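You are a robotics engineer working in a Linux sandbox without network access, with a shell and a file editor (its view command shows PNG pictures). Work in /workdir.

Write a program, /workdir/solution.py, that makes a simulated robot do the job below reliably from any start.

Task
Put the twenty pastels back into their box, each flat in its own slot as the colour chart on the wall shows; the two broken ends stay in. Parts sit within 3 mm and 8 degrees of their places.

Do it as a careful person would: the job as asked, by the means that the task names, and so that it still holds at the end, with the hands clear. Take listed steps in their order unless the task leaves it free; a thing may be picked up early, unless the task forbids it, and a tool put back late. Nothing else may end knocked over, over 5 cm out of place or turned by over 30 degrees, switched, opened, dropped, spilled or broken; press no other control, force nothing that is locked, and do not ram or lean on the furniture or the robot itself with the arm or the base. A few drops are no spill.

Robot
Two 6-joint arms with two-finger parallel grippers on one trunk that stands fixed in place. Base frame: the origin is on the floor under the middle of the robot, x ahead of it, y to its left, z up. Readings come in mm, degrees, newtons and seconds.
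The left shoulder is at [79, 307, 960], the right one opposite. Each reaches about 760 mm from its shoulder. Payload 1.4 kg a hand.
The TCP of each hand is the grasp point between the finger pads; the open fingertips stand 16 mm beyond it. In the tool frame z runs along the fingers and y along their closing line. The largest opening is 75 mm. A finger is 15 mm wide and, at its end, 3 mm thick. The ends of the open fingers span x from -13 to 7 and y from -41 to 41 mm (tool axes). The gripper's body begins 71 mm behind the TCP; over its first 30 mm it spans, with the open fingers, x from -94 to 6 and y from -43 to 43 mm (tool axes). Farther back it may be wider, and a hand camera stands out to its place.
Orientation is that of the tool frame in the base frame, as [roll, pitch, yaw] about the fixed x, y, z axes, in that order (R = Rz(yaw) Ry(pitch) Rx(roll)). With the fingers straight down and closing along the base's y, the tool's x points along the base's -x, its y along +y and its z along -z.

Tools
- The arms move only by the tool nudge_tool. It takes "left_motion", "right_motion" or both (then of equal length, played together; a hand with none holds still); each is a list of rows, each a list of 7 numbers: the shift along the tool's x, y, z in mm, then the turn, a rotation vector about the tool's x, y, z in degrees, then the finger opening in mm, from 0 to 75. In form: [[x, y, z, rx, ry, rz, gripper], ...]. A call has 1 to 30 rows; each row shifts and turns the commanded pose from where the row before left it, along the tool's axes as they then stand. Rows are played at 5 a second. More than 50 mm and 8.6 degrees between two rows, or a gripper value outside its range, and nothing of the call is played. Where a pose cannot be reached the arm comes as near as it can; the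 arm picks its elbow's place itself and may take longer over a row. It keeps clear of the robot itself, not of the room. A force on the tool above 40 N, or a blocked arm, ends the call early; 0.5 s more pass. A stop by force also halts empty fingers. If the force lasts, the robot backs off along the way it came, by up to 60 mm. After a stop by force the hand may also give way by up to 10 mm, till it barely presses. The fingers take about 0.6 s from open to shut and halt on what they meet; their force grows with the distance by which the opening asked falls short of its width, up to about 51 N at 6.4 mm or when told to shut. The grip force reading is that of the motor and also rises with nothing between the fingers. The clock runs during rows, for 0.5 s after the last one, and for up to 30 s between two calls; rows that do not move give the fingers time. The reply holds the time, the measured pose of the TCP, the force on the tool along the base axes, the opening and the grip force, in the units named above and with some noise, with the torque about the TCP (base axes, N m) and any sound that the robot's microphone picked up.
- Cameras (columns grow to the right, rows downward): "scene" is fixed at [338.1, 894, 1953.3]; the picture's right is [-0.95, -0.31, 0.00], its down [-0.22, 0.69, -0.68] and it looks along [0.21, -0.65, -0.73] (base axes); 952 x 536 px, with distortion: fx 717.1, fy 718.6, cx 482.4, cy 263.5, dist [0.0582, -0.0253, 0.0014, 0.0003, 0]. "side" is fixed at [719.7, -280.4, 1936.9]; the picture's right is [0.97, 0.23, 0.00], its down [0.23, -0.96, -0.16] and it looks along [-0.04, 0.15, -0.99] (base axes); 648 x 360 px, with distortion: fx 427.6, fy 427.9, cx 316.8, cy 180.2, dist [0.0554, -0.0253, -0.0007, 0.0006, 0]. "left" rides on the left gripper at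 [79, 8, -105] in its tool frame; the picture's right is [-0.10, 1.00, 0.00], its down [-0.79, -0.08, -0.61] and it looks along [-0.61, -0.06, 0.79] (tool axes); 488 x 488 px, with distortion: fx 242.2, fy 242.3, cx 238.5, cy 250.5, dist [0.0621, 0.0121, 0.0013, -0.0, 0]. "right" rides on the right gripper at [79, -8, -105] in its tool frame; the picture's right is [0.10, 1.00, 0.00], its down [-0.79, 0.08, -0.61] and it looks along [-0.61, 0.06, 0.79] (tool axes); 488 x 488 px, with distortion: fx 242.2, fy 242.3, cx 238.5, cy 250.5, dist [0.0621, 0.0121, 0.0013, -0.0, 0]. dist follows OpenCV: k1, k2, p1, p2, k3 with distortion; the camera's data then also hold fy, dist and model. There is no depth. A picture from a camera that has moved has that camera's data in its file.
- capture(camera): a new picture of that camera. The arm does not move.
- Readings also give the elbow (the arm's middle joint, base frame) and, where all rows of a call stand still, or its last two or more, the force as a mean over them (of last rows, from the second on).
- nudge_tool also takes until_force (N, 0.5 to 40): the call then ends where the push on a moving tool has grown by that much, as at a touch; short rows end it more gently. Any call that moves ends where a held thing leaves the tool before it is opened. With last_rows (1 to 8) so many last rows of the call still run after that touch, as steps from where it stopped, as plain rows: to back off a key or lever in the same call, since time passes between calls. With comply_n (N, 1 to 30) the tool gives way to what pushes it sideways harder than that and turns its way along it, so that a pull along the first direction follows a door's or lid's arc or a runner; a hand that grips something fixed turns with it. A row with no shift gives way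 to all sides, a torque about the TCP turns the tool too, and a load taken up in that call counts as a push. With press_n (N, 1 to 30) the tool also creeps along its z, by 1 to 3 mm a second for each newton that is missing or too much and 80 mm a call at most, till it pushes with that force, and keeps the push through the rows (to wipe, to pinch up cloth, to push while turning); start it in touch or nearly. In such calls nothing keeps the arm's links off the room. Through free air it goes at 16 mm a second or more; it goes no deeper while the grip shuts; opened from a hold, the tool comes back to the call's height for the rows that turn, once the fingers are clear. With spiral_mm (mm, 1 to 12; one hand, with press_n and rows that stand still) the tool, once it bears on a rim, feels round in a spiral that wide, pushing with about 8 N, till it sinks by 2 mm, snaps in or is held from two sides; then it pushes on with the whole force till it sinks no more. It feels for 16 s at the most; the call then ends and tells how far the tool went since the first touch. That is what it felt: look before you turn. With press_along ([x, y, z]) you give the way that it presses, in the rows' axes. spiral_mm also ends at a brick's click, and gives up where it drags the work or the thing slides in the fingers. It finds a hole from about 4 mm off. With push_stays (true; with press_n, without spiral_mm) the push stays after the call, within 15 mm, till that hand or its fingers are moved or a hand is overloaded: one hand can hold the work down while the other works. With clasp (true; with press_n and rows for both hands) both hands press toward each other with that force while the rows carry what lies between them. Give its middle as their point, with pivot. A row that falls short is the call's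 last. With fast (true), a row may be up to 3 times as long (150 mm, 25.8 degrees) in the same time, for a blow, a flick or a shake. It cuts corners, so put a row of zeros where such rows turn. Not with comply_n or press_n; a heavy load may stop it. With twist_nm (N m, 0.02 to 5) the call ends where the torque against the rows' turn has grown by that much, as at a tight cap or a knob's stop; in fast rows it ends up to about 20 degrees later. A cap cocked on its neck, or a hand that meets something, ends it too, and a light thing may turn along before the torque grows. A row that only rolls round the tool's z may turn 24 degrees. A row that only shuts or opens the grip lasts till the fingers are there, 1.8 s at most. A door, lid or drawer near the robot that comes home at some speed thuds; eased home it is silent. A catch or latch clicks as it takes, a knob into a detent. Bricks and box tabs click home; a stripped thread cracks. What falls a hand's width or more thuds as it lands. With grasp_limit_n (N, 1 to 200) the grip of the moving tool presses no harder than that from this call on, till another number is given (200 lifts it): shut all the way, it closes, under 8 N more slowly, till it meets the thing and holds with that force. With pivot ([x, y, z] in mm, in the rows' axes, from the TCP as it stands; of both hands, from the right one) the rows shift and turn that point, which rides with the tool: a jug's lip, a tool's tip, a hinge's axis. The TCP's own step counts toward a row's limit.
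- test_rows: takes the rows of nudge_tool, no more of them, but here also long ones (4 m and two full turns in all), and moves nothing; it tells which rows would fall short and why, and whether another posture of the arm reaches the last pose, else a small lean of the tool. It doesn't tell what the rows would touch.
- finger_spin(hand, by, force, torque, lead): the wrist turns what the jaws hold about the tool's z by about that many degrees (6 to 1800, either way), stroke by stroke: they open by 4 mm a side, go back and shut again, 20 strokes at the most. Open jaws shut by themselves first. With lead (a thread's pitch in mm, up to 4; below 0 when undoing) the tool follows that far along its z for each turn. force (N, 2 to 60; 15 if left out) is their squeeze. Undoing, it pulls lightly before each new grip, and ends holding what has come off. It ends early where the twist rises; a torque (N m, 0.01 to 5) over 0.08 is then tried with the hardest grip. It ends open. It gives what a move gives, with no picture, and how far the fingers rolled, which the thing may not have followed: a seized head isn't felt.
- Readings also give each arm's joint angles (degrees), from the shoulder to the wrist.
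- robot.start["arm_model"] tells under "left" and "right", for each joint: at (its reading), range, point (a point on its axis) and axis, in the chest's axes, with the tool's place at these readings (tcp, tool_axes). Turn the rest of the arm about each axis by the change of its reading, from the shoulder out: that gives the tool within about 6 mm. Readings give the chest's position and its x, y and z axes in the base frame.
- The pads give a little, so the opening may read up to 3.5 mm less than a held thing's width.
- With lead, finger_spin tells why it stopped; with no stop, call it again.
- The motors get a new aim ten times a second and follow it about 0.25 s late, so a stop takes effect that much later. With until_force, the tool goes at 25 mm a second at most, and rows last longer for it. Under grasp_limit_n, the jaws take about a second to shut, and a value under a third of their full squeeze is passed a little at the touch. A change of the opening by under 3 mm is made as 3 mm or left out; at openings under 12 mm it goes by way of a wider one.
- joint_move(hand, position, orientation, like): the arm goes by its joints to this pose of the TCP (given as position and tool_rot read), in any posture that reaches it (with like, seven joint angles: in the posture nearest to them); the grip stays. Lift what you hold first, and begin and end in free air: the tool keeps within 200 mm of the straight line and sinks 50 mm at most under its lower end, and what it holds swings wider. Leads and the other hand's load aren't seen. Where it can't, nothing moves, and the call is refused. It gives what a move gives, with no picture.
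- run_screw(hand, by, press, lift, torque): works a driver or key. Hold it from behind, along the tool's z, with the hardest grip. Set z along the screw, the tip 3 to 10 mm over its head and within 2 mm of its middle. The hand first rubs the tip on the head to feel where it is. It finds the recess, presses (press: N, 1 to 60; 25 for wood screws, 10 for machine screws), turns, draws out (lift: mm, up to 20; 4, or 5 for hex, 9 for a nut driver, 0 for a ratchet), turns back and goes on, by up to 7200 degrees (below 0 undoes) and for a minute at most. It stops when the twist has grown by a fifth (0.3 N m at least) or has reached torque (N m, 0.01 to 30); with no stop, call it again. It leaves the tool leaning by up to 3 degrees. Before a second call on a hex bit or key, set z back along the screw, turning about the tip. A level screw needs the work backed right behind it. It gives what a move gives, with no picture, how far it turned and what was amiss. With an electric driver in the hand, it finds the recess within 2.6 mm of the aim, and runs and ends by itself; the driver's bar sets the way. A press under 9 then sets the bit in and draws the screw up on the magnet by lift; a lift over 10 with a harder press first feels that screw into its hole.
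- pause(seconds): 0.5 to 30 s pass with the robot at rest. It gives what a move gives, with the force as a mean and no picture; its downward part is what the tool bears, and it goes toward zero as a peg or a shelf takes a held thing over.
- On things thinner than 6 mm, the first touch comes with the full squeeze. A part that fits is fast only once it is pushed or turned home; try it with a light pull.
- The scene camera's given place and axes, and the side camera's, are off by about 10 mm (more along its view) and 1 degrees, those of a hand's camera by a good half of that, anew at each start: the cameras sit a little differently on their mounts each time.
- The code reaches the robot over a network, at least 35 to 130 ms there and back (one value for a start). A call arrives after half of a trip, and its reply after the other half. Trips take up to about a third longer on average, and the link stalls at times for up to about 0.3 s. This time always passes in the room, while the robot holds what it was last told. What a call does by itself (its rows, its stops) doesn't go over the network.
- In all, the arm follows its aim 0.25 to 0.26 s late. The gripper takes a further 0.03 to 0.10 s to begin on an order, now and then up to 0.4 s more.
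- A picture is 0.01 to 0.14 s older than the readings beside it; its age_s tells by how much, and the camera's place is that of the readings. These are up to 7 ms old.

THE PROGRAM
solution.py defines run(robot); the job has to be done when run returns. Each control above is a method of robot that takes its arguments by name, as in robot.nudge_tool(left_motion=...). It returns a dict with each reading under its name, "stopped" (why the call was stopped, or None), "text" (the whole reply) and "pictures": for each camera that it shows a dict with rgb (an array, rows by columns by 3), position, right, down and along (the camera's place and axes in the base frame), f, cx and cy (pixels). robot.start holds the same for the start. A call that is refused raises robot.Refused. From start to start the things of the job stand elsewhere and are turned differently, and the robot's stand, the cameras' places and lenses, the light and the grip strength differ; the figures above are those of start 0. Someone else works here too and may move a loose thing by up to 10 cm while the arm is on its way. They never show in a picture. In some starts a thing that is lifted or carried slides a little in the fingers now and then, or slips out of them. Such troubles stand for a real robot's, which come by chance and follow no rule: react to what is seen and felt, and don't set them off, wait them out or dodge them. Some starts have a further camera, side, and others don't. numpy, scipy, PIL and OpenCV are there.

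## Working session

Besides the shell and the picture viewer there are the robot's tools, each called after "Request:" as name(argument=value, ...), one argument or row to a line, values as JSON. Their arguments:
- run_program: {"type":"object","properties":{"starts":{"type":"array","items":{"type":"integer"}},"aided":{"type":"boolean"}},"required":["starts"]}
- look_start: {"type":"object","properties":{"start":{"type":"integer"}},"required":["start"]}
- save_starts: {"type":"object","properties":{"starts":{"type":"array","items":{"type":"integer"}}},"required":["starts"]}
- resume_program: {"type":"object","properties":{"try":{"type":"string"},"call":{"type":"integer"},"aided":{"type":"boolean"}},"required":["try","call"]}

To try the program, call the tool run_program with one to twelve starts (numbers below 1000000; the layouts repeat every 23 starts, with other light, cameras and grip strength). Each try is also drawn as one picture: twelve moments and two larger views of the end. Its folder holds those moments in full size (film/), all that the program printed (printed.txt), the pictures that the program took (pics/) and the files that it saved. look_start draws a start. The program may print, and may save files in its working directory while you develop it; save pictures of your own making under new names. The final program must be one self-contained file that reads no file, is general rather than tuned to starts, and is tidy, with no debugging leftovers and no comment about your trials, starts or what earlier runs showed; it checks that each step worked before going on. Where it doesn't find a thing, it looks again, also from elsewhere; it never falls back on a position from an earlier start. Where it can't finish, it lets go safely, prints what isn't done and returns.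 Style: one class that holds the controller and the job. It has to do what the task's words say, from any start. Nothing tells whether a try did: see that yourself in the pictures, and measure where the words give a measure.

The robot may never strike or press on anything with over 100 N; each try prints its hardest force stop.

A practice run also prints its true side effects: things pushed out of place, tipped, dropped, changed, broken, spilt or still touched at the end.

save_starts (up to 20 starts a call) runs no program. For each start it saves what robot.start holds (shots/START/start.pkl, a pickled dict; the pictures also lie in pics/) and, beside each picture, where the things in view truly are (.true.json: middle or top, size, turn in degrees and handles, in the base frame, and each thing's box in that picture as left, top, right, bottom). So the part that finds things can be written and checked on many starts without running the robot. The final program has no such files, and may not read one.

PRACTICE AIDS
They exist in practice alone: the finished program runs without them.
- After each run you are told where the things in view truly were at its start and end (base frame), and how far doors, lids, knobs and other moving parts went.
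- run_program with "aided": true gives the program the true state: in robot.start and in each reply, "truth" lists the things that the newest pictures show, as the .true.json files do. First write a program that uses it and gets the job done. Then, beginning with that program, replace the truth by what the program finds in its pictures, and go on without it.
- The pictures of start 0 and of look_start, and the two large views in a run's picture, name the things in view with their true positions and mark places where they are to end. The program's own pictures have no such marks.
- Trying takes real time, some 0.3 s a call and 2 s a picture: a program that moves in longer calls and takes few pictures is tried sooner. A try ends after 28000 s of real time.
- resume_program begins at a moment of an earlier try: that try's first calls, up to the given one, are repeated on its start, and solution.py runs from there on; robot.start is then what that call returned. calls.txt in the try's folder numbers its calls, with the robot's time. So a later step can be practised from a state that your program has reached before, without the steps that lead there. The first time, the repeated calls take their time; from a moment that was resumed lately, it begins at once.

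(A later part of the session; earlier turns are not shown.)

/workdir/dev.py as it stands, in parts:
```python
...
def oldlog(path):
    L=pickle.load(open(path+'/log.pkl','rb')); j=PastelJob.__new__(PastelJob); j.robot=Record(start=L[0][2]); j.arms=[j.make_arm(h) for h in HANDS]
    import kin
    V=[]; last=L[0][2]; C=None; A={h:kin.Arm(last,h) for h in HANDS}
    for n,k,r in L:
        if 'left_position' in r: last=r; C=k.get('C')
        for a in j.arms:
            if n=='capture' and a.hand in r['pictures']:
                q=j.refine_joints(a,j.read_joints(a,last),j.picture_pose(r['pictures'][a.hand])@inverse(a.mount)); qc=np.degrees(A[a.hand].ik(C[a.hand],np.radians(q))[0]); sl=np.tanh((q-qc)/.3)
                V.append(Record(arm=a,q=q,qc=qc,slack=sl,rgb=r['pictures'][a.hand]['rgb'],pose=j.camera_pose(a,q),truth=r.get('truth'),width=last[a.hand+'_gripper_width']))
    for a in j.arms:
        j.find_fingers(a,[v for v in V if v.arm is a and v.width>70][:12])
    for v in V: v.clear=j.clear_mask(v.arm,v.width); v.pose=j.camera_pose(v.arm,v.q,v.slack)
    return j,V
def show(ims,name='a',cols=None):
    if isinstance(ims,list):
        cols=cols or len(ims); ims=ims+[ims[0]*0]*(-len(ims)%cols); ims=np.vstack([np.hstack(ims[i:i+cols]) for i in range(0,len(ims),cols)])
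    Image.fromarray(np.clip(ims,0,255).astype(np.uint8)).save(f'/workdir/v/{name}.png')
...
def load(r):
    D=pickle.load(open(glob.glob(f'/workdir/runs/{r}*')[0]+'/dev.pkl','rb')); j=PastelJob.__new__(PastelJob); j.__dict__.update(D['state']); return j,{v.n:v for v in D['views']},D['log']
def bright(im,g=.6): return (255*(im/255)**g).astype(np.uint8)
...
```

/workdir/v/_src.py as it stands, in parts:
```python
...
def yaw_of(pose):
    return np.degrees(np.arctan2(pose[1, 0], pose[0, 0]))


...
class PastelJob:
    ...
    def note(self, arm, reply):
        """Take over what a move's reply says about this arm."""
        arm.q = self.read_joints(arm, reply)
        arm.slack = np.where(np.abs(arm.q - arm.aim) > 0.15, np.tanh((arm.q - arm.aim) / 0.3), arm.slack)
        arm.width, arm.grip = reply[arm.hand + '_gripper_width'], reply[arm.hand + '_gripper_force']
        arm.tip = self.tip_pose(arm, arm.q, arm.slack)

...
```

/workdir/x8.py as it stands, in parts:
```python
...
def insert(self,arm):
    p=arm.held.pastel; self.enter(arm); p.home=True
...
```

View /workdir/v/a.png

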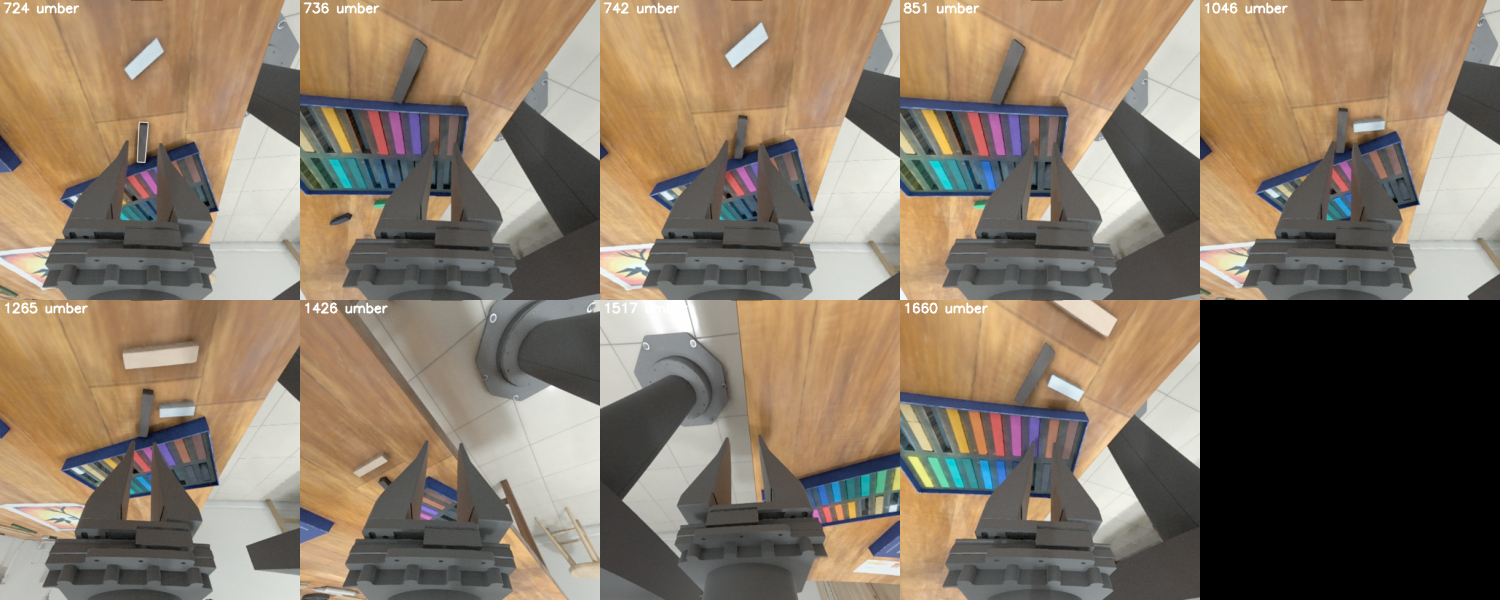

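```bash
cd /workdir; python3 t70.py 037_start130 b | cut -c1-190; ls runs/037_start130 runs/037_start130/film | head -40; grep -n "out of reach" -r runs/037_start131/calls.txt | head -3 | cut -c1-400
```

```text
== runs/037_start130
 207  g11 box off [6.82 -1.64 0.00] 2.47
 772 white     r  0+ g12 ..............
 820  MISHAP the white pastel does not go into its slot
1050 white     r  0+ g12 ..............
1098  MISHAP the white pastel does not go into its slot
1220 white     r -8+ g12 ..............
1266  MISHAP the white pastel does not go into its slot
1282 white     r-15+ g11 ..............
1328  MISHAP the white pastel does not go into its slot
1400  box from home [-240.64 8.31 0.00] 6.05
1404  pushed left [-3.80 -4.19 1.00]
1412  box from home [-3.32 -3.45 0.00] -0.38
All twenty pastels are in their slots.
calls 1412 inserts 24 ferries 8 dips 124 primes 154 grips 32 mild 0 max 13.2
runs/037_start130:
calls.txt
dev.pkl
film
film.png
pics
printed.txt
solution.py

runs/037_start130/film:
00_0s.png
01_53s.png
02_133s.png
03_208s.png
04_335s.png
05_519s.png
06_834s.png
07_1029s.png
08_1270s.png
09_1563s.png
10_1923s.png
11_2296s.png
```

```bash
cd /workdir; cat > t109.py <<'E'
from dev import *
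j,V,L=load('037_start131')
for n,name,k,r in L:
    if 165<=n<=208 and any('out of reach' in a for a in r):
        print(n,name,len(k.get('right_motion',[])),{a:b for a,b in r.items() if 'reach' in a or a in('right_position','right_joint angles','stopped','right_wrist_force')})
print(j.arms[1].limits.T)
E
python3 t109.py
```

```text
171 nudge_tool 29 {'stopped': None, 'right_position': [323.7, -118.2, 785.0], 'right_wrist_force': [4.8, 0.7, -0.5], 'right_joint angles': [40.2, 16.0, 0.0, 139.0, 0.3, 109.5, 36.5], 'right hand out of reach, approached as far as the arm can': "row 23 (row 23: the arm would meet the robot's body; short by 8.0 mm and 0.0 degrees)"}
185 nudge_tool 9 {'stopped': None, 'right_position': [323.5, -117.8, 783.7], 'right_wrist_force': [5.6, 1.5, 0.1], 'right_joint angles': [40.0, 16.2, 0.0, 139.0, 0.0, 109.0, 35.7], 'right hand out of reach, approached as far as the arm can': "row 3 (row 3: the arm would meet the robot's body; short by 10.0 mm and 0.0 degrees)"}
196 nudge_tool 9 {'stopped': None, 'right_position': [323.1, -115.5, 784.7], 'right_wrist_force': [5.4, 1.4, -1.0], 'right_joint angles': [40.4, 16.1, 0.0, 139.0, -0.2, 108.9, 35.3], 'right hand out of reach, approached as far as the arm can': "row 3 (row 3: the arm would meet the robot's body; short by 10.0 mm and 0.0 degrees)"}
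207 nudge_tool 9 {'stopped': None, 'right_position': [328.8, -107.3, 788.8], 'right_wrist_force': [4.4, 0.9, 1.4], 'right_joint angles': [41.0, 16.3, 0.0, 137.9, -0.6, 109.3, 35.5], 'right hand out of reach, approached as far as the arm can': "row 3 (row 3: the arm would meet the robot's body; short by 10.0 mm and 0.0 degrees)"}
[[-148.00 -88.00   2.00 -88.00   2.00 -118.00]
 [173.00 118.00 175.00  88.00 178.00 118.00]]
```

```bash
cd /workdir; grep -n -A46 "INSERT white" runs/037_start130/printed.txt | grep "dip off\|INSERT\|pressed" | cut -c1-150 | sed -n '1,8p;16,22p;31,36p;46,52p;61,70p'; tail -c 600 runs/037_start130/printed.txt | head -3; python3 - <<'E'
import sys; sys.path.insert(0,'/workdir')
from dev import *
j,V,L=load('037_start130')
ns=[n for n in V if 772<n<800][:4]+[n for n in V if 1282<n<1300][:2]+[n for n in V if 1340<n<1400][:2]
ims=[]
for n in ns:
    v=V[n]; im=cv2.resize(bright(v.rgb)[130:330,140:340],None,fx=2,fy=2,interpolation=cv2.INTER_CUBIC); cv2.putText(im,str(n),(5,20),0,.6,(255,255,255),2); ims.append(im)
show(ims,cols=4)
E
```

```text
329:[772 1284s] INSERT white right 0 4
334-[780 1299s]    dip off [4.02 -4.05 0.43] mid 24.08 rot [0.26 -0.55 -0.34] w 9.40 12.50 b 0.33 
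337-[783 1303s]    dip off [0.34 5.54 -4.94] mid 18.91 rot [0.98 -0.25 0.43] w 9.40 12.10 b 0.28 
340-[786 1307s]    dip off [4.24 0.89 7.06] mid 30.94 rot [1.10 -1.00 -0.03] w 9.40 12.70 b 0.23 
343-[789 1310s]    dip off [3.77 0.50 6.90] mid 30.77 rot [1.08 -1.25 0.08] w 9.40 12.30 b 0.21 
346-[792 1314s]    dip off [1.36 1.25 6.70] mid 30.62 rot [1.25 -0.84 0.04] w 9.40 12.20 b 0.20 
349-[795 1318s]    dip off [2.51 1.69 6.86] mid 30.71 rot [1.01 -1.43 0.12] w 9.40 12.70 b 0.19 
352-[798 1322s]    dip off [1.50 1.65 6.99] mid 30.90 rot [1.21 -1.23 -0.00] w 9.40 12.30 b 0.11 
491:[1050 1719s] INSERT white right 0 4
496-[1058 1734s]    dip off [2.29 -7.13 7.41] mid 31.10 rot [0.40 -0.07 -0.50] w 9.40 12.20 b 0.26 
499-[1061 1737s]    dip off [0.48 -4.86 7.27] mid 30.99 rot [0.52 0.04 -0.43] w 9.40 12.60 b 0.26 
502-[1064 1741s]    dip off [-0.14 0.95 7.92] mid 31.65 rot [0.57 -0.50 0.02] w 9.40 12.80 b 0.26 
505-[1067 1745s]    dip off [-0.49 -0.06 7.68] mid 31.40 rot [0.52 -0.29 -0.11] w 9.40 12.00 b 0.26 
508-[1070 1749s]    dip off [1.33 -0.10 7.42] mid 31.15 rot [0.54 -0.62 -0.12] w 9.40 12.60 b 0.26 
511-[1073 1752s]    dip off [1.70 0.34 7.49] mid 31.22 rot [0.56 -0.77 -0.00] w 9.40 12.10 b 0.26 
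596:[1220 2000s] INSERT white right -8 4
600-[1226 2012s]    dip off [1.15 1.46 6.85] mid 30.51 rot [0.31 -0.92 0.31] w 9.40 12.10 b 0.26 
603-[1229 2016s]    dip off [5.64 -0.98 6.06] mid 29.79 rot [0.58 -1.53 -0.31] w 9.40 12.30 b 0.26 
606-[1232 2019s]    dip off [2.74 -1.07 4.70] mid 28.42 rot [0.54 -1.04 0.02] w 9.40 12.60 b 0.26 
609-[1235 2023s]    dip off [0.33 -1.80 1.47] mid 25.16 rot [0.43 -0.49 -0.30] w 9.40 12.40 b 0.36 
612-[1238 2027s]    dip off [-1.33 -0.04 2.09] mid 25.74 rot [0.26 -0.47 -0.02] w 9.40 12.40 b 0.41 
645:[1282 2091s] INSERT white right -15 4
649-[1288 2104s]    dip off [3.98 -0.21 1.33] mid 25.29 rot [1.41 -0.51 -0.05] w 9.80 11.60 b 0.46 
652-[1291 2108s]    dip off [0.68 -0.57 0.55] mid 24.25 rot [0.46 -0.38 0.10] w 9.80 11.90 b 0.46 
655-[1294 2112s]    dip off [-0.67 0.58 1.24] mid 24.89 rot [0.25 -0.08 0.03] w 9.40 11.20 b 0.46 
658-[1297 2116s]    dip off [-0.05 0.08 0.90] mid 24.50 rot [0.10 -0.08 -0.06] w 9.40 11.30 b 0.46 
661-[1300 2119s]    dip off [0.50 -1.74 -0.96] mid 22.68 rot [0.24 -0.23 -0.17] w 9.40 11.50 b 0.51 
664-[1303 2123s]    dip off [-0.24 -0.54 -0.23] mid 23.38 rot [0.11 -0.38 -0.00] w 9.40 10.80 b 0.51 
695:[1343 2181s] INSERT white right -8 4
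699-[1349 2193s]    dip off [2.20 -0.47 6.38] mid 30.02 rot [0.23 -0.91 0.25] w 9.40 13.30 b 0.51 
702-[1352 2197s]    dip off [1.93 -1.93 5.24] mid 28.91 rot [0.36 -0.61 0.01] w 9.40 12.90 b 0.51 
705-[1355 2201s]    dip off [0.77 0.86 4.38] mid 28.06 rot [0.36 -0.87 0.10] w 9.40 13.40 b 0.51 
708-[1358 2205s]    dip off [0.14 0.33 0.91] mid 24.74 rot [0.91 -0.60 -0.13] w 9.40 13.60 b 0.51 
711-[1361 2209s]    dip off [-0.14 0.42 -2.53] mid 21.27 rot [0.82 -0.52 -0.09] w 9.80 13.50 b 0.51 
713-[1362 2212s] pressed 2.72
..................................................................................................................................................
......................................................................................................................................................
......................................................................................................................................................
```

View /workdir/v/a.png

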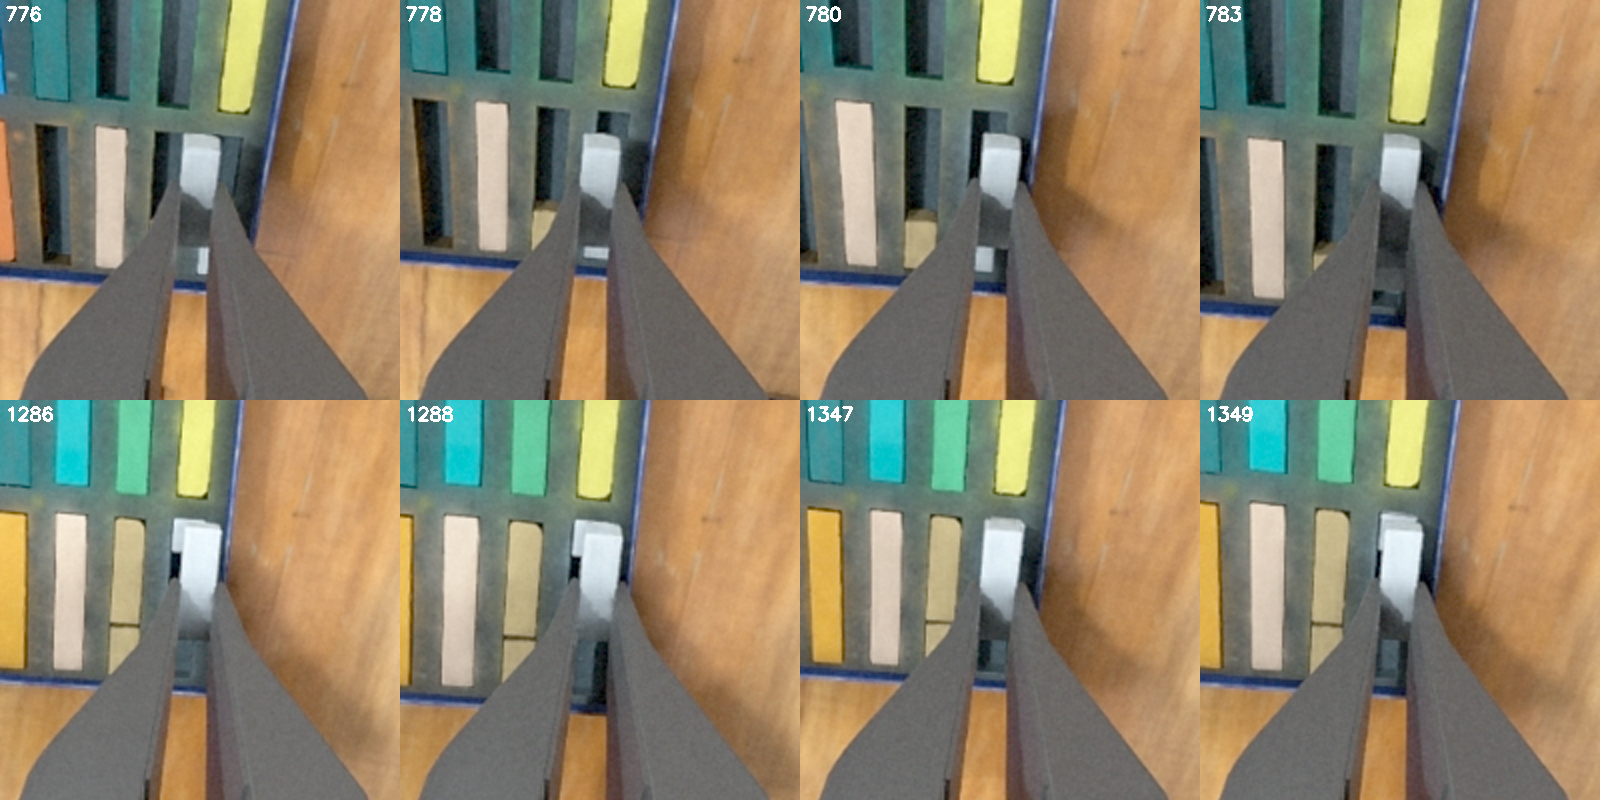

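```bash
cd /workdir; sed -n '329,342p' runs/037_start130/printed.txt | cut -c1-150; python3 - <<'E'
import sys; sys.path.insert(0,'/workdir')
from dev import *
j,V,L=load('037_start130')
for n,name,k,r in L:
    if 776<=n<=787 and name!='capture': print(n,name,len(k.get('right_motion',[])),r['right_position'],r['right_wrist_force'],r['right_joint angles'],r.get('heard'))
ims=[]
for n in (778,780,783,786,789,792):
    v=V[n]; im=cv2.resize(bright(v.rgb,.5)[185:305,190:290],None,fx=3,fy=3,interpolation=cv2.INTER_CUBIC); cv2.putText(im,str(n),(5,20),0,.6,(255,255,255),2); ims.append(im)
show(ims,cols=6)
E
```

```text
[772 1284s] INSERT white right 0 4
[776 1293s] box [11.66 -7.37] -0.33 -0.25 0.95 drift [7.13 -5.43] 1.39
[778 1296s] box [6.58 -5.13] 0.07 -0.55 0.95 drift [13.83 -10.39] 0.84
[779 1299s]    read off [2.56 -1.31 0.80] mid 24.45 rot [0.29 -0.45 -0.17] w 9.40 12.50 b 0.34 
[780 1299s] box [-1.14 2.10] 0.68 0.19 0.98 drift [12.66 -8.31] 1.03
[780 1299s]    dip off [4.02 -4.05 0.43] mid 24.08 rot [0.26 -0.55 -0.34] w 9.40 12.50 b 0.33 
[782 1303s]    read off [-0.53 4.74 -5.26] mid 18.53 rot [0.79 -0.09 0.24] w 9.40 12.10 b 0.33 
[783 1303s] box [-0.52 -0.59] 0.46 -0.15 0.97 drift [12.16 -8.91] 0.88
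[783 1303s]    dip off [0.34 5.54 -4.94] mid 18.91 rot [0.98 -0.25 0.43] w 9.40 12.10 b 0.28 
[785 1307s]    read off [1.78 3.23 7.14] mid 31.05 rot [1.23 -0.89 -0.03] w 9.40 12.70 b 0.28 
[786 1307s] box [-1.77 2.16] 0.32 0.01 0.97 drift [10.35 -6.77] 0.88
[786 1307s]    dip off [4.24 0.89 7.06] mid 30.94 rot [1.10 -1.00 -0.03] w 9.40 12.70 b 0.23 
[788 1310s]    read off [2.11 1.42 6.77] mid 30.61 rot [0.94 -1.11 0.11] w 9.40 12.30 b 0.23 
[789 1310s] box [-1.39 0.68] 0.15 0.09 0.97 drift [8.95 -6.12] 0.97
777 nudge_tool 9 [537.2, 19.9, 825.4] [-11.9, -5.3, -0.5] [27.3, 70.3, 0.0, 32.6, 68.3, 81.6, 109.4] None
779 nudge_tool 9 [543.0, 19.5, 809.3] [-7.6, -5.4, 3.4] [27.0, 72.1, 0.0, 32.8, 65.8, 81.5, 109.4] None
781 nudge_tool 4 [547.6, 17.5, 831.9] [-3.2, -0.9, -0.4] [26.6, 72.2, 0.0, 27.7, 70.0, 81.4, 109.3] None
782 nudge_tool 9 [538.1, 27.6, 804.0] [0.7, 1.0, 2.0] [27.7, 72.4, 0.0, 33.6, 64.8, 80.8, 109.6] None
784 nudge_tool 4 [542.1, 25.2, 827.8] [0.1, 0.3, -1.1] [27.3, 72.2, 0.0, 28.7, 69.2, 80.6, 109.5] None
785 nudge_tool 9 [540.1, 24.8, 816.4] [5.2, 2.7, 7.5] [27.4, 70.1, 0.0, 35.6, 64.2, 80.8, 109.7] None
787 nudge_tool 3 [543.9, 22.0, 831.3] [-0.4, 0.1, -1.1] [26.9, 69.8, 0.0, 32.8, 66.7, 80.6, 109.6] None
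```

View /workdir/v/a.png

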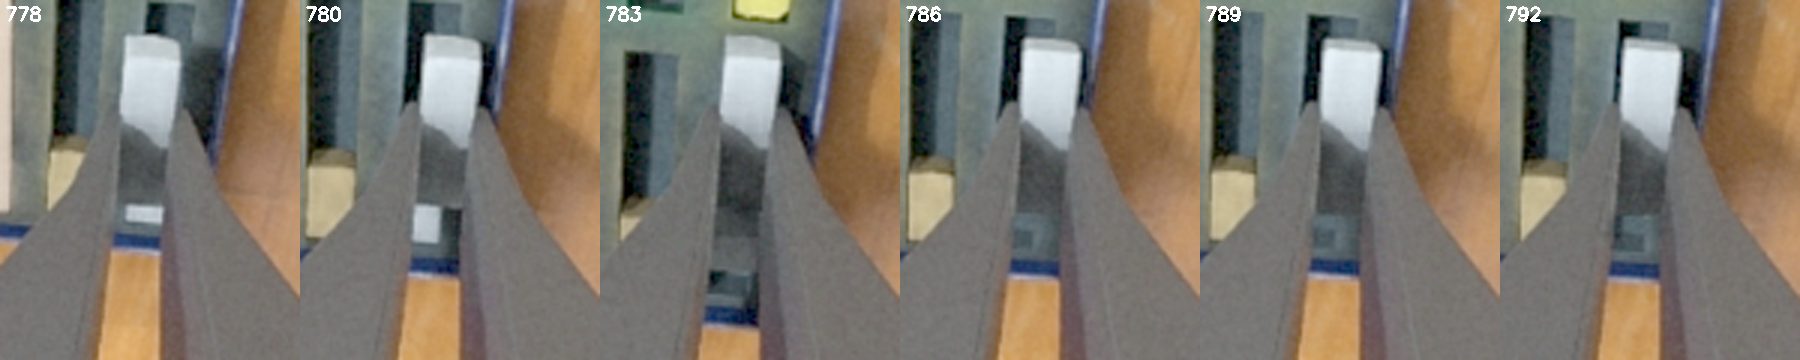

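```bash
cd /workdir; for r in 037_start131 037_start132 037_start133; do python3 t70.py $r b | cut -c1-175; done
```

```text
== runs/037_start131
 172  g12 MISHAP the right arm was stopped: right hand out of reach, approached as far as the arm can
 172  box off [270.58 2.14 0.00] 0.16
 186  MISHAP the right arm was stopped: right hand out of reach, approached as far as the arm can
 186  box off [52.09 3.97 0.00] 1.10
 197  MISHAP the right arm was stopped: right hand out of reach, approached as far as the arm can
 197  box off [52.99 6.51 0.00] 1.81
 208  MISHAP the right arm was stopped: right hand out of reach, approached as far as the arm can
 208  box off [53.17 13.04 0.00] 2.43
 214  box off [61.89 19.63 0.00] 1.07
 468 white     r  0- g9 ......(0.1,1.2,-2.6) ? P2.2 ? |R ? S pat19.1 |R ? S pat18.4 |R ? S pat18.8 |R ?
 526  MISHAP the white pastel does not lie flat in its slot
 550 peach     r  0- G12.1:11.60/0 g14 g15 .(-0.4,0.7,-4.4) ? P-1.5 ? |R ? S pat15.3 |F ?
 585 magenta   l 28+ g9 ....(0.5,-0.2,-2.5) 23/10 P-1.0 18/8 |R 20/29 S pat17.1 |R 17/40 pat16.8 |R 17/40 pat16.5 |R 17/42
 629  MISHAP the magenta pastel does not lie flat in its slot
 643  G12.1:13.30/8 MISHAP the right arm was stopped: stopped in row 9 (right hand): the held thing left the tool; the commanded pose is now
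1002 navy blue l  0- g13 ...(0.2,1.9,-5.1) 20/10 P-2.5 16/10 |R 16/10 S pat21.5 |R 16/10 S pat14.7 |F 11/0
1081 white     r  0+ g10 ......(-0.4,0.1,-2.7) ? P1.7 ? |E ? pat19.2 |R ? S pat18.9 |R ? S pat18.7 |R ?
1136  MISHAP the white pastel does not lie flat in its slot
1162 white     r  0+ G12.1:11.60/0 g35 g10 .(-0.3,-0.6,-5.6) ? P0.9 ? |F ? pat15.9 |F ?
1196 REVIEW black  [('black', 'raised')]
 |F 11/0 pat14.2 |F 11/0
1210  box from home [-229.07 14.65 0.00] 1.98
1214  pushed right [-2.45 4.35 1.81]
1222  box from home [0.69 9.25 0.00] 1.06
All twenty pastels are in their slots.
calls 1222 inserts 23 ferries 9 dips 66 primes 12 grips 31 mild 2 max 34.9
== runs/037_start132
 187  g10 box off [4.23 -3.51 0.00] 1.72
 524 white     l 28+ g10 ..(-0.2,-0.2,-4.0) ? P-0.8 ? |F ? pat19.8 |F ? pat17.8 |F ?
 554  MISHAP the white pastel does not lie flat in its slot
 571  G12.2:11.90/0 g10 MISHAP the right arm was stopped: stopped in row 3 (right hand): the held thing left the tool; the commanded pose is now
 |F ? pat15.4 |F ?
 605  g12 MISHAP the teal pastel lies out of reach for this grasp
 900 dark brow l  0+ g10 ..(0.3,0.4,-2.4) 24/10 P-0.2 19/10 |E 20/0 pat22.9 |E 20/0 pat22.3 |E 20/0
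 930  MISHAP the dark brown pastel does not lie flat in its slot
 957 light gre l  0- G12.2:11.70/0 g11 g11 .(0.1,-0.3,-2.9) 23/10 P-2.5 17/10 |R 16/11 S pat15.3 |F 11/0
1082  box from home [-209.52 -3.32 0.00] 3.62
1086  pushed left [-1.94 -3.25 1.01]
1094  box from home [9.62 -9.85 0.00] -0.59
All twenty pastels are in their slots.
calls 1094 inserts 21 ferries 10 dips 51 primes 51 grips 31 mild 4 max 32.3
== runs/037_start133
 173  g10 box off [262.87 -26.72 0.00] -0.17
 212  g10 box off [4.46 2.81 0.00] 1.34
 236 magenta   l 22+ g11 g9 ...(0.4,-0.9,-2.4) 22/9 P-0.6 18/8 |R 20/0 S pat17.8 |R 17/37 S pat16.3 |R 17/43 pat16.8 |R 17/45
 281  MISHAP the magenta pastel does not lie flat in its slot
 502  g0 MISHAP the fingers have missed the yellow pastel
1103 yellow    l 22- g12 .......(-0.1,0.7,-0.9) 23/4 P3.2 22/3.(0.4,0.3,-2.2) 22/3 P3.0 22/3
1133  MISHAP the yellow pastel does not go into its slot
1279 yellow    l 22- g12 ...(0.3,-1.2,-2.2) 24/10 P-0.2 19/11 |R 16/10 S pat21.7 |R 16/10 S pat14.2 |F 11/0
1431  box from home [-276.00 18.45 0.00] 5.80
1437  pushed right [-2.60 2.78 -0.09]
1447  box from home [-1.50 12.38 0.00] 0.81
All twenty pastels are in their slots.
calls 1447 inserts 22 ferries 18 dips 97 primes 96 grips 40 mild 0 max 13.9
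```

```bash
cd /workdir; cat > t110.py <<'E'
from dev import *
import re
ims=[]
for r,n0 in (('037_start129',663),('037_start131',585),('037_start132',900),('037_start133',236)):
    j,V,L=load(r); T=open(glob.glob('runs/'+r+'*')[0]+'/printed.txt').read()
    p=next(int(m) for m in re.findall(r'\[(\d+) \d+s\] pressed',T) if int(m)>n0)
    a=max(n for n in V if n<p); b=min(n for n in V if n>p)
    print(r,p,a,b)
    for n,name,k,x in L:
        h=V[a].arm.hand
        if p-2<=n<=p+4 and name!='capture': print('  ',n,name,len(k.get(h+'_motion',[])),x.get(h+'_position'),x.get(h+'_wrist_force'),x.get(h+'_gripper_width'),x.get(h+'_gripper_force'),x.get('heard'))
    for n,box in ((a,(150,310,160,320)),(b,(90,290,140,340))):
        v=V[n]; im=cv2.resize(bright(v.rgb,.5)[box[0]:box[1],box[2]:box[3]],(380,380),interpolation=cv2.INTER_CUBIC); cv2.putText(im,f'{r[-3:]} {n}',(5,20),0,.6,(255,255,255),2); ims.append(im)
show(ims,cols=4)
E
python3 t110.py
```

```text
037_start129 672 671 679
   670 nudge_tool 9 [406.9, -39.3, 801.4] [1.1, -0.1, 2.3] 9.2 33.4 None
   672 nudge_tool 5 [407.1, -38.8, 796.2] [0.4, 0.9, 6.4] 9.2 33.3 None
   673 nudge_tool 2 [407.9, -38.4, 797.5] [2.8, -1.6, 1.7] 9.2 33.5 None
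   674 nudge_tool 1 [408.2, -38.5, 797.7] [2.7, -0.9, 0.8] 16.1 0.0 None
   675 nudge_tool 4 [408.7, -35.9, 824.7] [-1.1, 0.7, -3.5] 16.1 0.0 None
   676 nudge_tool 12 [415.5, -88.4, 846.0] [-9.0, 10.4, -2.7] 0.0 41.9 None
037_start131 601 600 608
   599 nudge_tool 9 [381.7, -145.6, 802.3] [2.4, -1.3, 2.9] 9.2 9.5 None
   601 nudge_tool 5 [381.6, -145.3, 796.5] [4.9, -5.9, 6.6] 9.2 9.5 None
   602 nudge_tool 2 [382.0, -145.5, 797.7] [-4.8, 4.8, 1.0] 9.2 8.8 None
   603 nudge_tool 1 [382.5, -145.3, 798.0] [0.2, -0.1, -0.4] 16.3 0.1 None
   604 nudge_tool 5 [382.3, -141.7, 821.9] [-1.2, 1.8, -2.5] 16.3 0.1 None
   605 nudge_tool 12 [373.1, -97.0, 838.3] [6.1, -9.5, 0.7] 0.0 42.8 None
037_start132 910 909 917
   908 nudge_tool 9 [341.3, -12.0, 802.6] [0.8, -0.2, 2.0] 9.5 10.8 None
   910 nudge_tool 5 [342.3, -11.9, 797.7] [-3.1, 4.1, 6.2] 9.5 10.7 None
   911 nudge_tool 2 [342.7, -11.4, 798.7] [1.3, -2.5, 1.6] 9.5 10.6 None
   912 nudge_tool 1 [343.1, -11.2, 798.9] [0.7, -0.7, -0.2] 15.7 0.1 None
   913 nudge_tool 4 [343.5, -9.5, 825.2] [-0.2, 0.5, -2.2] 15.7 0.1 None
   914 nudge_tool 18 [332.5, 41.8, 839.5] [4.3, -6.1, -0.1] 0.0 40.9 None
037_start133 249 248 256
   247 nudge_tool 9 [436.5, -29.1, 800.6] [-2.3, 2.4, 2.7] 9.2 9.6 None
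   249 nudge_tool 5 [436.6, -28.7, 795.1] [3.0, -1.9, 7.6] 9.2 9.5 None
   250 nudge_tool 2 [437.2, -28.5, 796.1] [-5.8, 4.9, -0.3] 9.2 10.1 None
   251 nudge_tool 1 [437.3, -28.5, 796.6] [-5.3, 3.1, -0.8] 16.2 0.1 None
   252 nudge_tool 4 [435.7, -25.2, 817.2] [-1.2, 0.6, -3.2] 16.2 0.1 None
   253 nudge_tool 12 [431.1, 15.6, 835.9] [6.7, -5.9, -1.1] 0.0 38.0 None
```

View /workdir/v/a.png

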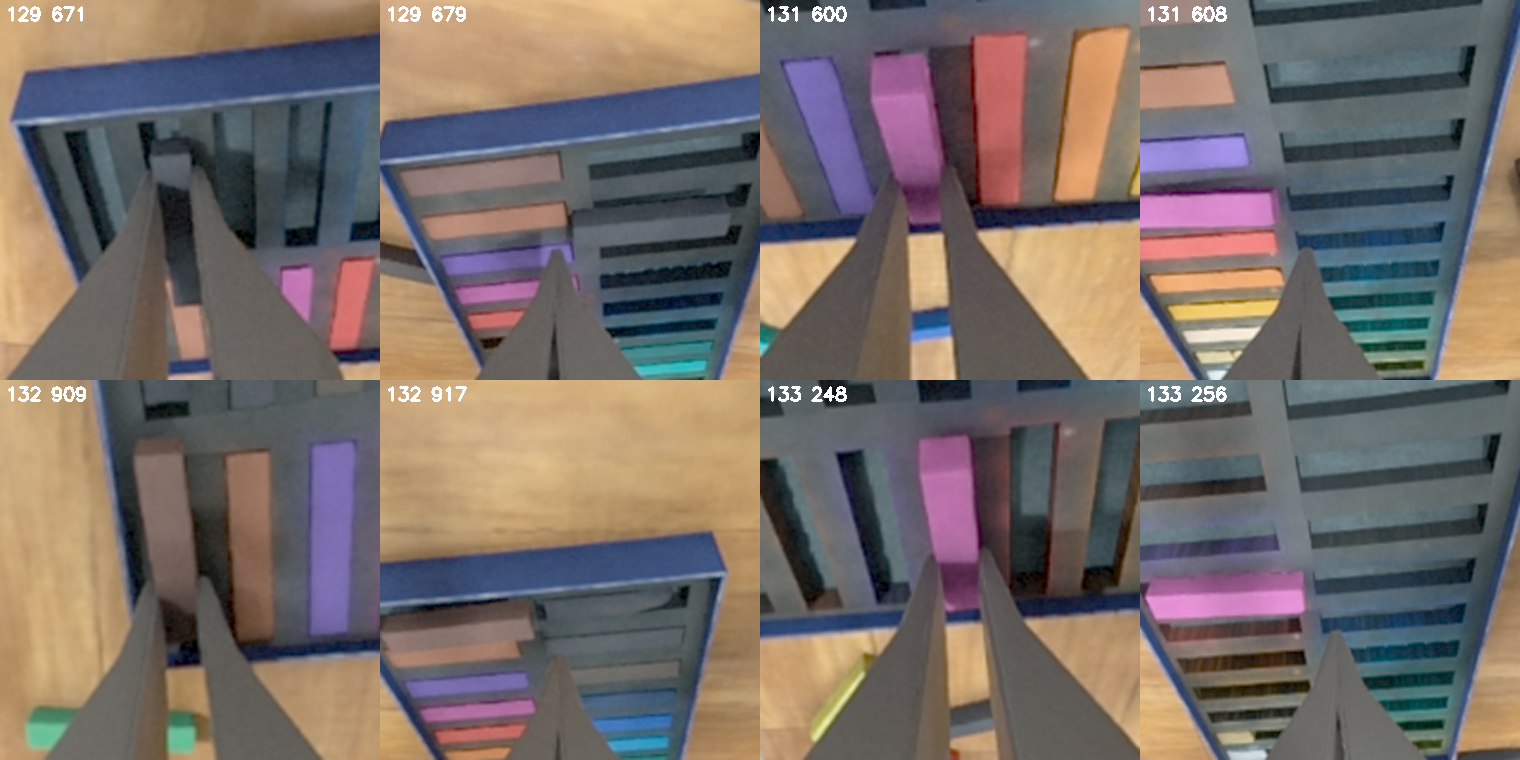

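```bash
cd /workdir; cat > mkrep.py <<'E'
import sys
from dev import *
r,n0,n1,what=sys.argv[1],int(sys.argv[2]),int(sys.argv[3]),sys.argv[4]
j,V,L=load(r); C=[(n,name,k) for n,name,k,x in L if n0<n<=n1]
open('solution.py','w').write(f'''
C={C!r}
def rep(n,r):
    print(n,r.get('left_position'),r.get('left_tool_rot'),r.get('left_gripper_width'),[(t['centre'],t['tilt'],t.get('turn'),t['foot_top_z']) for t in r.get('truth') or [] if t['name']=={what!r}+' pastel'],[(t['centre']) for t in r.get('truth') or [] if t['name']=='violet pastel'])
def run(robot):
    rep(0,robot.start)
    for n,name,k in C:
        rep(n,getattr(robot,name)(**k))
        rep(n,robot.capture(camera='left'))
    print('\\n'.join(['.'*150]*14))
''')
E
python3 mkrep.py 037_start133 248 253 magenta; sed -n '246,252p' runs/037_start133/calls.txt | cut -c1-120
```

```text
246 415.9 s nudge_tool
247 418.5 s nudge_tool
248 418.5 s capture
249 420.2 s nudge_tool
250 421.2 s nudge_tool
251 422.2 s nudge_tool
252 423.6 s nudge_tool
```

Request:
resume_program(
  try="037_start133",
  call=248,
  aided=true,
)

```text
start 133: the program ran to its end; ended at 427 s after 10 calls; force stops 0; side effects: pastel box was pushed out of place; picture: runs/038_start133/film.png
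truly, at the start (base frame, mm): black pastel middle [588.0, 117.0, 765.0], turned 98.0 degrees; dark grey pastel middle [454.0, -134.0, 765.0], turned 22.0 degrees; umber pastel middle [530.0, -96.0, 765.0], turned -22.0 degrees; navy blue pastel middle [548.0, 53.0, 765.0], turned 130.0 degrees; royal blue pastel middle [432.0, -287.0, 765.0], turned 28.0 degrees; sky blue pastel middle [412.0, 141.0, 765.0], turned -37.0 degrees; dark green pastel middle [481.0, 77.0, 765.0], turned 129.0 degrees; teal pastel middle [541.0, -321.0, 765.0], turned 100.0 degrees; light green pastel middle [438.0, -332.0, 765.0], turned -166.0 degrees; yellow pastel middle [582.0, -46.0, 765.0], turned -8.0 degrees; dark brown pastel middle [567.0, -204.0, 765.0], turned -94.0 degrees; sienna pastel middle [407.0, -45.0, 765.0], turned -105.0 degrees; violet pastel middle [587.0, -126.0, 765.0], turned -109.0 degrees; magenta pastel middle [412.0, 48.0, 765.0], turned 55.0 degrees; red pastel middle [421.0, -189.0, 765.0], turned 44.0 degrees; dark orange pastel middle [565.0, 169.0, 765.0], turned -13.0 degrees
truly, at the end (base frame, mm): black pastel middle [588.0, 117.0, 765.0], turned 98.0 degrees; dark grey pastel middle [454.0, -134.0, 765.0], turned 22.0 degrees; umber pastel middle [496.0, -183.0, 765.0], turned -30.0 degrees; navy blue pastel middle [447.0, 298.0, 765.0], turned 151.0 degrees; royal blue pastel middle [432.0, -287.0, 765.0], turned 28.0 degrees; sky blue pastel middle [412.0, 141.0, 765.0], turned -37.0 degrees; dark green pastel middle [465.0, 250.0, 765.0], turned -179.0 degrees; teal pastel middle [541.0, -321.0, 765.0], turned 100.0 degrees; light green pastel middle [438.0, -332.0, 765.0], turned -166.0 degrees; yellow pastel middle [398.0, -121.0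, 765.0], turned 60.0 degrees; dark brown pastel middle [567.0, -204.0, 765.0], turned -94.0 degrees; sienna pastel middle [446.0, -230.0, 765.0], turned -150.0 degrees; violet pastel middle [587.0, -126.0, 765.0], turned -109.0 degrees; magenta pastel middle [440.0, -19.0, 777.0], turned -85.0 degrees; red pastel middle [421.0, -189.0, 765.0], turned 44.0 degrees; dark orange pastel middle [565.0, 169.0, 765.0], turned -13.0 degrees
9.0, 777.0], 11, None, [766.0, 787.0])] [[587.0, -126.0, 765.0]]
252 None None None [([440.0, -19.0, 777.0], 11, None, [766.0, 787.0])] [[587.0, -126.0, 765.0]]
253 [430.6, 16.0, 836.4] [-178.1, 13.3, -173.7] 0.0 [([440.0, -19.0, 777.0], 11, None, [766.0, 787.0])] [[587.0, -126.0, 765.0]]
253 None None None [([440.0, -19.0, 777.0], 11, None, [766.0, 787.0])] [[587.0, -126.0, 765.0]]
......................................................................................................................................................
......................................................................................................................................................
......................................................................................................................................................
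......................................................................................................................................................
......................................................................................................................................................
......................................................................................................................................................
......................................................................................................................................................
......................................................................................................................................................
......................................................................................................................................................
......................................................................................................................................................
......................................................................................................................................................
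......................................................................................................................................................
......................................................................................................................................................
......................................................................................................................................................
```

```bash
cd /workdir; grep -v '^\.\.\.' runs/038_start133/printed.txt | cut -c1-170; grep -A12 "^\[248 " runs/037_start133/printed.txt | cut -c1-170
```

```text
0 [436.4, -29.0, 800.0] [-178.5, 13.7, 97.8] 9.2 [([440.0, -20.0, 782.0], 9, None, [773.0, 791.0])] [[587.0, -126.0, 765.0]]
249 [436.7, -28.8, 795.2] [-178.6, 13.8, 97.8] 9.2 [([440.0, -20.0, 778.0], 8, None, [769.0, 786.0])] [[587.0, -126.0, 765.0]]
249 None None None [([440.0, -20.0, 778.0], 8, None, [769.0, 786.0])] [[587.0, -126.0, 765.0]]
250 [437.3, -28.6, 796.4] [-178.7, 13.9, 97.8] 9.2 [([440.0, -20.0, 778.0], 8, None, [769.0, 786.0])] [[587.0, -126.0, 765.0]]
250 None None None [([440.0, -20.0, 778.0], 8, None, [770.0, 787.0])] [[587.0, -126.0, 765.0]]
251 [437.4, -28.6, 796.6] [-178.7, 13.9, 97.8] 16.2 [([440.0, -19.0, 777.0], 11, None, [766.0, 787.0])] [[587.0, -126.0, 765.0]]
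251 None None None [([440.0, -19.0, 777.0], 11, None, [766.0, 787.0])] [[587.0, -126.0, 765.0]]
252 [437.1, -26.1, 818.5] [-178.1, 13.3, 98.1] 16.2 [([440.0, -19.0, 777.0], 11, None, [766.0, 787.0])] [[587.0, -126.0, 765.0]]
252 None None None [([440.0, -19.0, 777.0], 11, None, [766.0, 787.0])] [[587.0, -126.0, 765.0]]
253 [430.6, 16.0, 836.4] [-178.1, 13.3, -173.7] 0.0 [([440.0, -19.0, 777.0], 11, None, [766.0, 787.0])] [[587.0, -126.0, 765.0]]
253 None None None [([440.0, -19.0, 777.0], 11, None, [766.0, 787.0])] [[587.0, -126.0, 765.0]]
[248 418s] box [0.12 0.51] -0.83 0.03 0.97 drift [2.19 2.37] 1.13
[248 418s]    dip off [0.43 -0.95 -2.42] mid 22.47 rot [-0.39 -0.24 0.19] w 9.20 9.60 b -0.10 T z=782 tilt=9 foot=13
[249 420s]    press off [1.78 -1.21 -7.67] mid 17.22 rot [-0.41 -0.32 0.26] w 9.20 9.50 b -0.10 T z=778 tilt=8 foot=9
[249 420s] pressed -0.57
[256 430s] box [1.18 -0.05] -0.80 0.00 0.97 drift [3.36 2.34] 1.13
[256 430s] STATE magenta raised [2.50 2.50 2.60] T z=780 tilt=0 foot=15
[257 432s]    shove from 2.04 16.89 4.38 left 15 T z=780 tilt=0 foot=15
[261 439s] PAT magenta 17.83 0 T z=773 tilt=38 foot=6
[265 444s] box [-0.14 -3.05] -0.95 0.85 0.96 drift [3.28 -0.71] 1.98
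[265 444s] STATE magenta raised [9.80 9.80 9.70] T z=777 tilt=37 foot=10
[266 447s]    shove from 2.69 15.73 4.58 left 15 T z=777 tilt=37 foot=10
[271 455s] PAT magenta 16.26 3 T z=773 tilt=65 foot=6
[275 460s] box [-0.30 -3.54] -0.64 0.89 0.96 drift [3.10 -4.26] 2.87
[275 460s] STATE magenta raised [8.50 8.60 8.60] T z=777 tilt=43 foot=10
```

```bash
cd /workdir; python3 mkrep.py 037_start133 248 256 magenta; sed -i "/robot.capture(camera='left'))/d" solution.py; sed -i "s/\['\.'\*150\]\*14/['.'*150]*0/" solution.py
```

```text
(no output)
```

Request:
resume_program(
  try="037_start133",
  call=248,
  aided=true,
)

```text
start 133: the program ran to its end; ended at 430 s after 8 calls; force stops 0; side effects: pastel box was pushed out of place; picture: runs/039_start133/film.png
truly, at the start (base frame, mm): black pastel middle [588.0, 117.0, 765.0], turned 98.0 degrees; dark grey pastel middle [454.0, -134.0, 765.0], turned 22.0 degrees; umber pastel middle [530.0, -96.0, 765.0], turned -22.0 degrees; navy blue pastel middle [548.0, 53.0, 765.0], turned 130.0 degrees; royal blue pastel middle [432.0, -287.0, 765.0], turned 28.0 degrees; sky blue pastel middle [412.0, 141.0, 765.0], turned -37.0 degrees; dark green pastel middle [481.0, 77.0, 765.0], turned 129.0 degrees; teal pastel middle [541.0, -321.0, 765.0], turned 100.0 degrees; light green pastel middle [438.0, -332.0, 765.0], turned -166.0 degrees; yellow pastel middle [582.0, -46.0, 765.0], turned -8.0 degrees; dark brown pastel middle [567.0, -204.0, 765.0], turned -94.0 degrees; sienna pastel middle [407.0, -45.0, 765.0], turned -105.0 degrees; violet pastel middle [587.0, -126.0, 765.0], turned -109.0 degrees; magenta pastel middle [412.0, 48.0, 765.0], turned 55.0 degrees; red pastel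 middle [421.0, -189.0, 765.0], turned 44.0 degrees; dark orange pastel middle [565.0, 169.0, 765.0], turned -13.0 degrees
truly, at the end (base frame, mm): black pastel middle [588.0, 117.0, 765.0], turned 98.0 degrees; dark grey pastel middle [454.0, -134.0, 765.0], turned 22.0 degrees; umber pastel middle [496.0, -183.0, 765.0], turned -30.0 degrees; navy blue pastel middle [447.0, 298.0, 765.0], turned 151.0 degrees; royal blue pastel middle [432.0, -287.0, 765.0], turned 28.0 degrees; sky blue pastel middle [412.0, 141.0, 765.0], turned -37.0 degrees; dark green pastel middle [465.0, 250.0, 765.0], turned -179.0 degrees; teal pastel middle [541.0, -321.0, 765.0], turned 100.0 degrees; light green pastel middle [438.0, -332.0, 765.0], turned -166.0 degrees; yellow pastel middle [398.0, -121.0, 765.0], turned 60.0 degrees; dark brown pastel middle [567.0, -204.0, 765.0], turned -94.0 degrees; sienna pastel middle [446.0, -230.0, 765.0], turned -150.0 degrees; violet pastel middle [587.0, -126.0, 765.0], turned -109.0 degrees; magenta pastel middle [440.0, -19.0, 777.0], turned -86.0 degrees; red pastel middle [421.0, -189.0, 765.0], turned 44.0 degrees; dark orange pastel middle [565.0, 169.0, 765.0], turned -13.0 degrees
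0 [436.6, -28.9, 800.0] [-178.5, 13.7, 97.8] 9.2 [([440.0, -20.0, 782.0], 9, None, [773.0, 791.0])] [[587.0, -126.0, 765.0]]
249 [436.7, -28.8, 795.1] [-178.6, 13.8, 97.8] 9.2 [([440.0, -20.0, 778.0], 8, None, [769.0, 786.0])] [[587.0, -126.0, 765.0]]
250 [437.2, -28.5, 796.7] [-178.7, 13.9, 97.8] 9.2 [([440.0, -20.0, 778.0], 8, None, [770.0, 787.0])] [[587.0, -126.0, 765.0]]
251 [437.3, -28.5, 796.9] [-178.7, 13.9, 97.8] 16.2 [([440.0, -19.0, 777.0], 12, None, [766.0, 787.0])] [[587.0, -126.0, 765.0]]
252 [435.7, -25.4, 816.2] [-177.7, 12.9, 98.2] 16.2 [([440.0, -19.0, 777.0], 12, None, [766.0, 787.0])] [[587.0, -126.0, 765.0]]
253 [431.1, 16.3, 835.8] [-178.2, 13.1, -173.7] 0.0 [([440.0, -19.0, 777.0], 12, None, [766.0, 787.0])] [[587.0, -126.0, 765.0]]
254 [433.2, 15.7, 835.7] [-178.1, 13.7, -172.2] 0.0 [([440.0, -19.0, 777.0], 12, None, [766.0, 787.0])] [[587.0, -126.0, 765.0]]
255 [434.3, 15.0, 819.8] [-177.6, 14.0, -172.0] 0.0 [([440.0, -19.0, 777.0], 12, None, [766.0, 787.0])] [[587.0, -126.0, 765.0]]
256 None None None [([440.0, -19.0, 777.0], 12, None, [766.0, 787.0])] [[587.0, -126.0, 765.0]]
```

```bash
cd /workdir; ls runs/037_start133/pics | wc -l; ls runs/037_start133/pics | sed -n '200,212p'; ls runs/039_start133/pics | head; python3 - <<'E'
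import sys; sys.path.insert(0,'/workdir')
from dev import *
import re
for r,a,b,name in (('037_start129',671,679,'dark grey'),('037_start131',600,608,'magenta'),('037_start132',909,917,'dark brown'),('037_start133',248,256,'magenta')):
    j,V,L=load(r)
    T=[[t for t in V[n].truth if t['name']==name+' pastel'][0] for n in (a,b)]
    print(r,[ (t['centre'],t['tilt'],{k:v for k,v in t.items() if 'turn' in k or 'yaw' in k}) for t in T], yaw_of(V[a].box))
E
```

```text
490
1447_right.png
1450_right.json
1450_right.png
1453_right.json
1453_right.png
1456_right.json
1456_right.png
1459_right.json
1459_right.png
1462_right.json
1462_right.png
1470_right.json
1470_right.png
286_left.json
286_left.png
294_left.json
294_left.png
037_start129 [([415.0, -41.0, 783.0], 10, {'yaw': -73.0}), ([414.0, -45.0, 780.0], 0, {'yaw': -74.0})] 17.333296922428165
037_start131 [([384.0, -132.0, 783.0], 10, {'yaw': -85.0}), ([381.0, -131.0, 780.0], 29, {'yaw': -84.0})] 3.9994962689986817
037_start132 [([335.0, -2.0, 784.0], 10, {'yaw': -83.0}), ([336.0, 0.0, 780.0], 0, {'yaw': -82.0})] 6.86421937737124
037_start133 [([440.0, -20.0, 782.0], 9, {'yaw': -85.0}), ([438.0, -19.0, 780.0], 0, {'yaw': -88.0})] 4.389008837859245
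```

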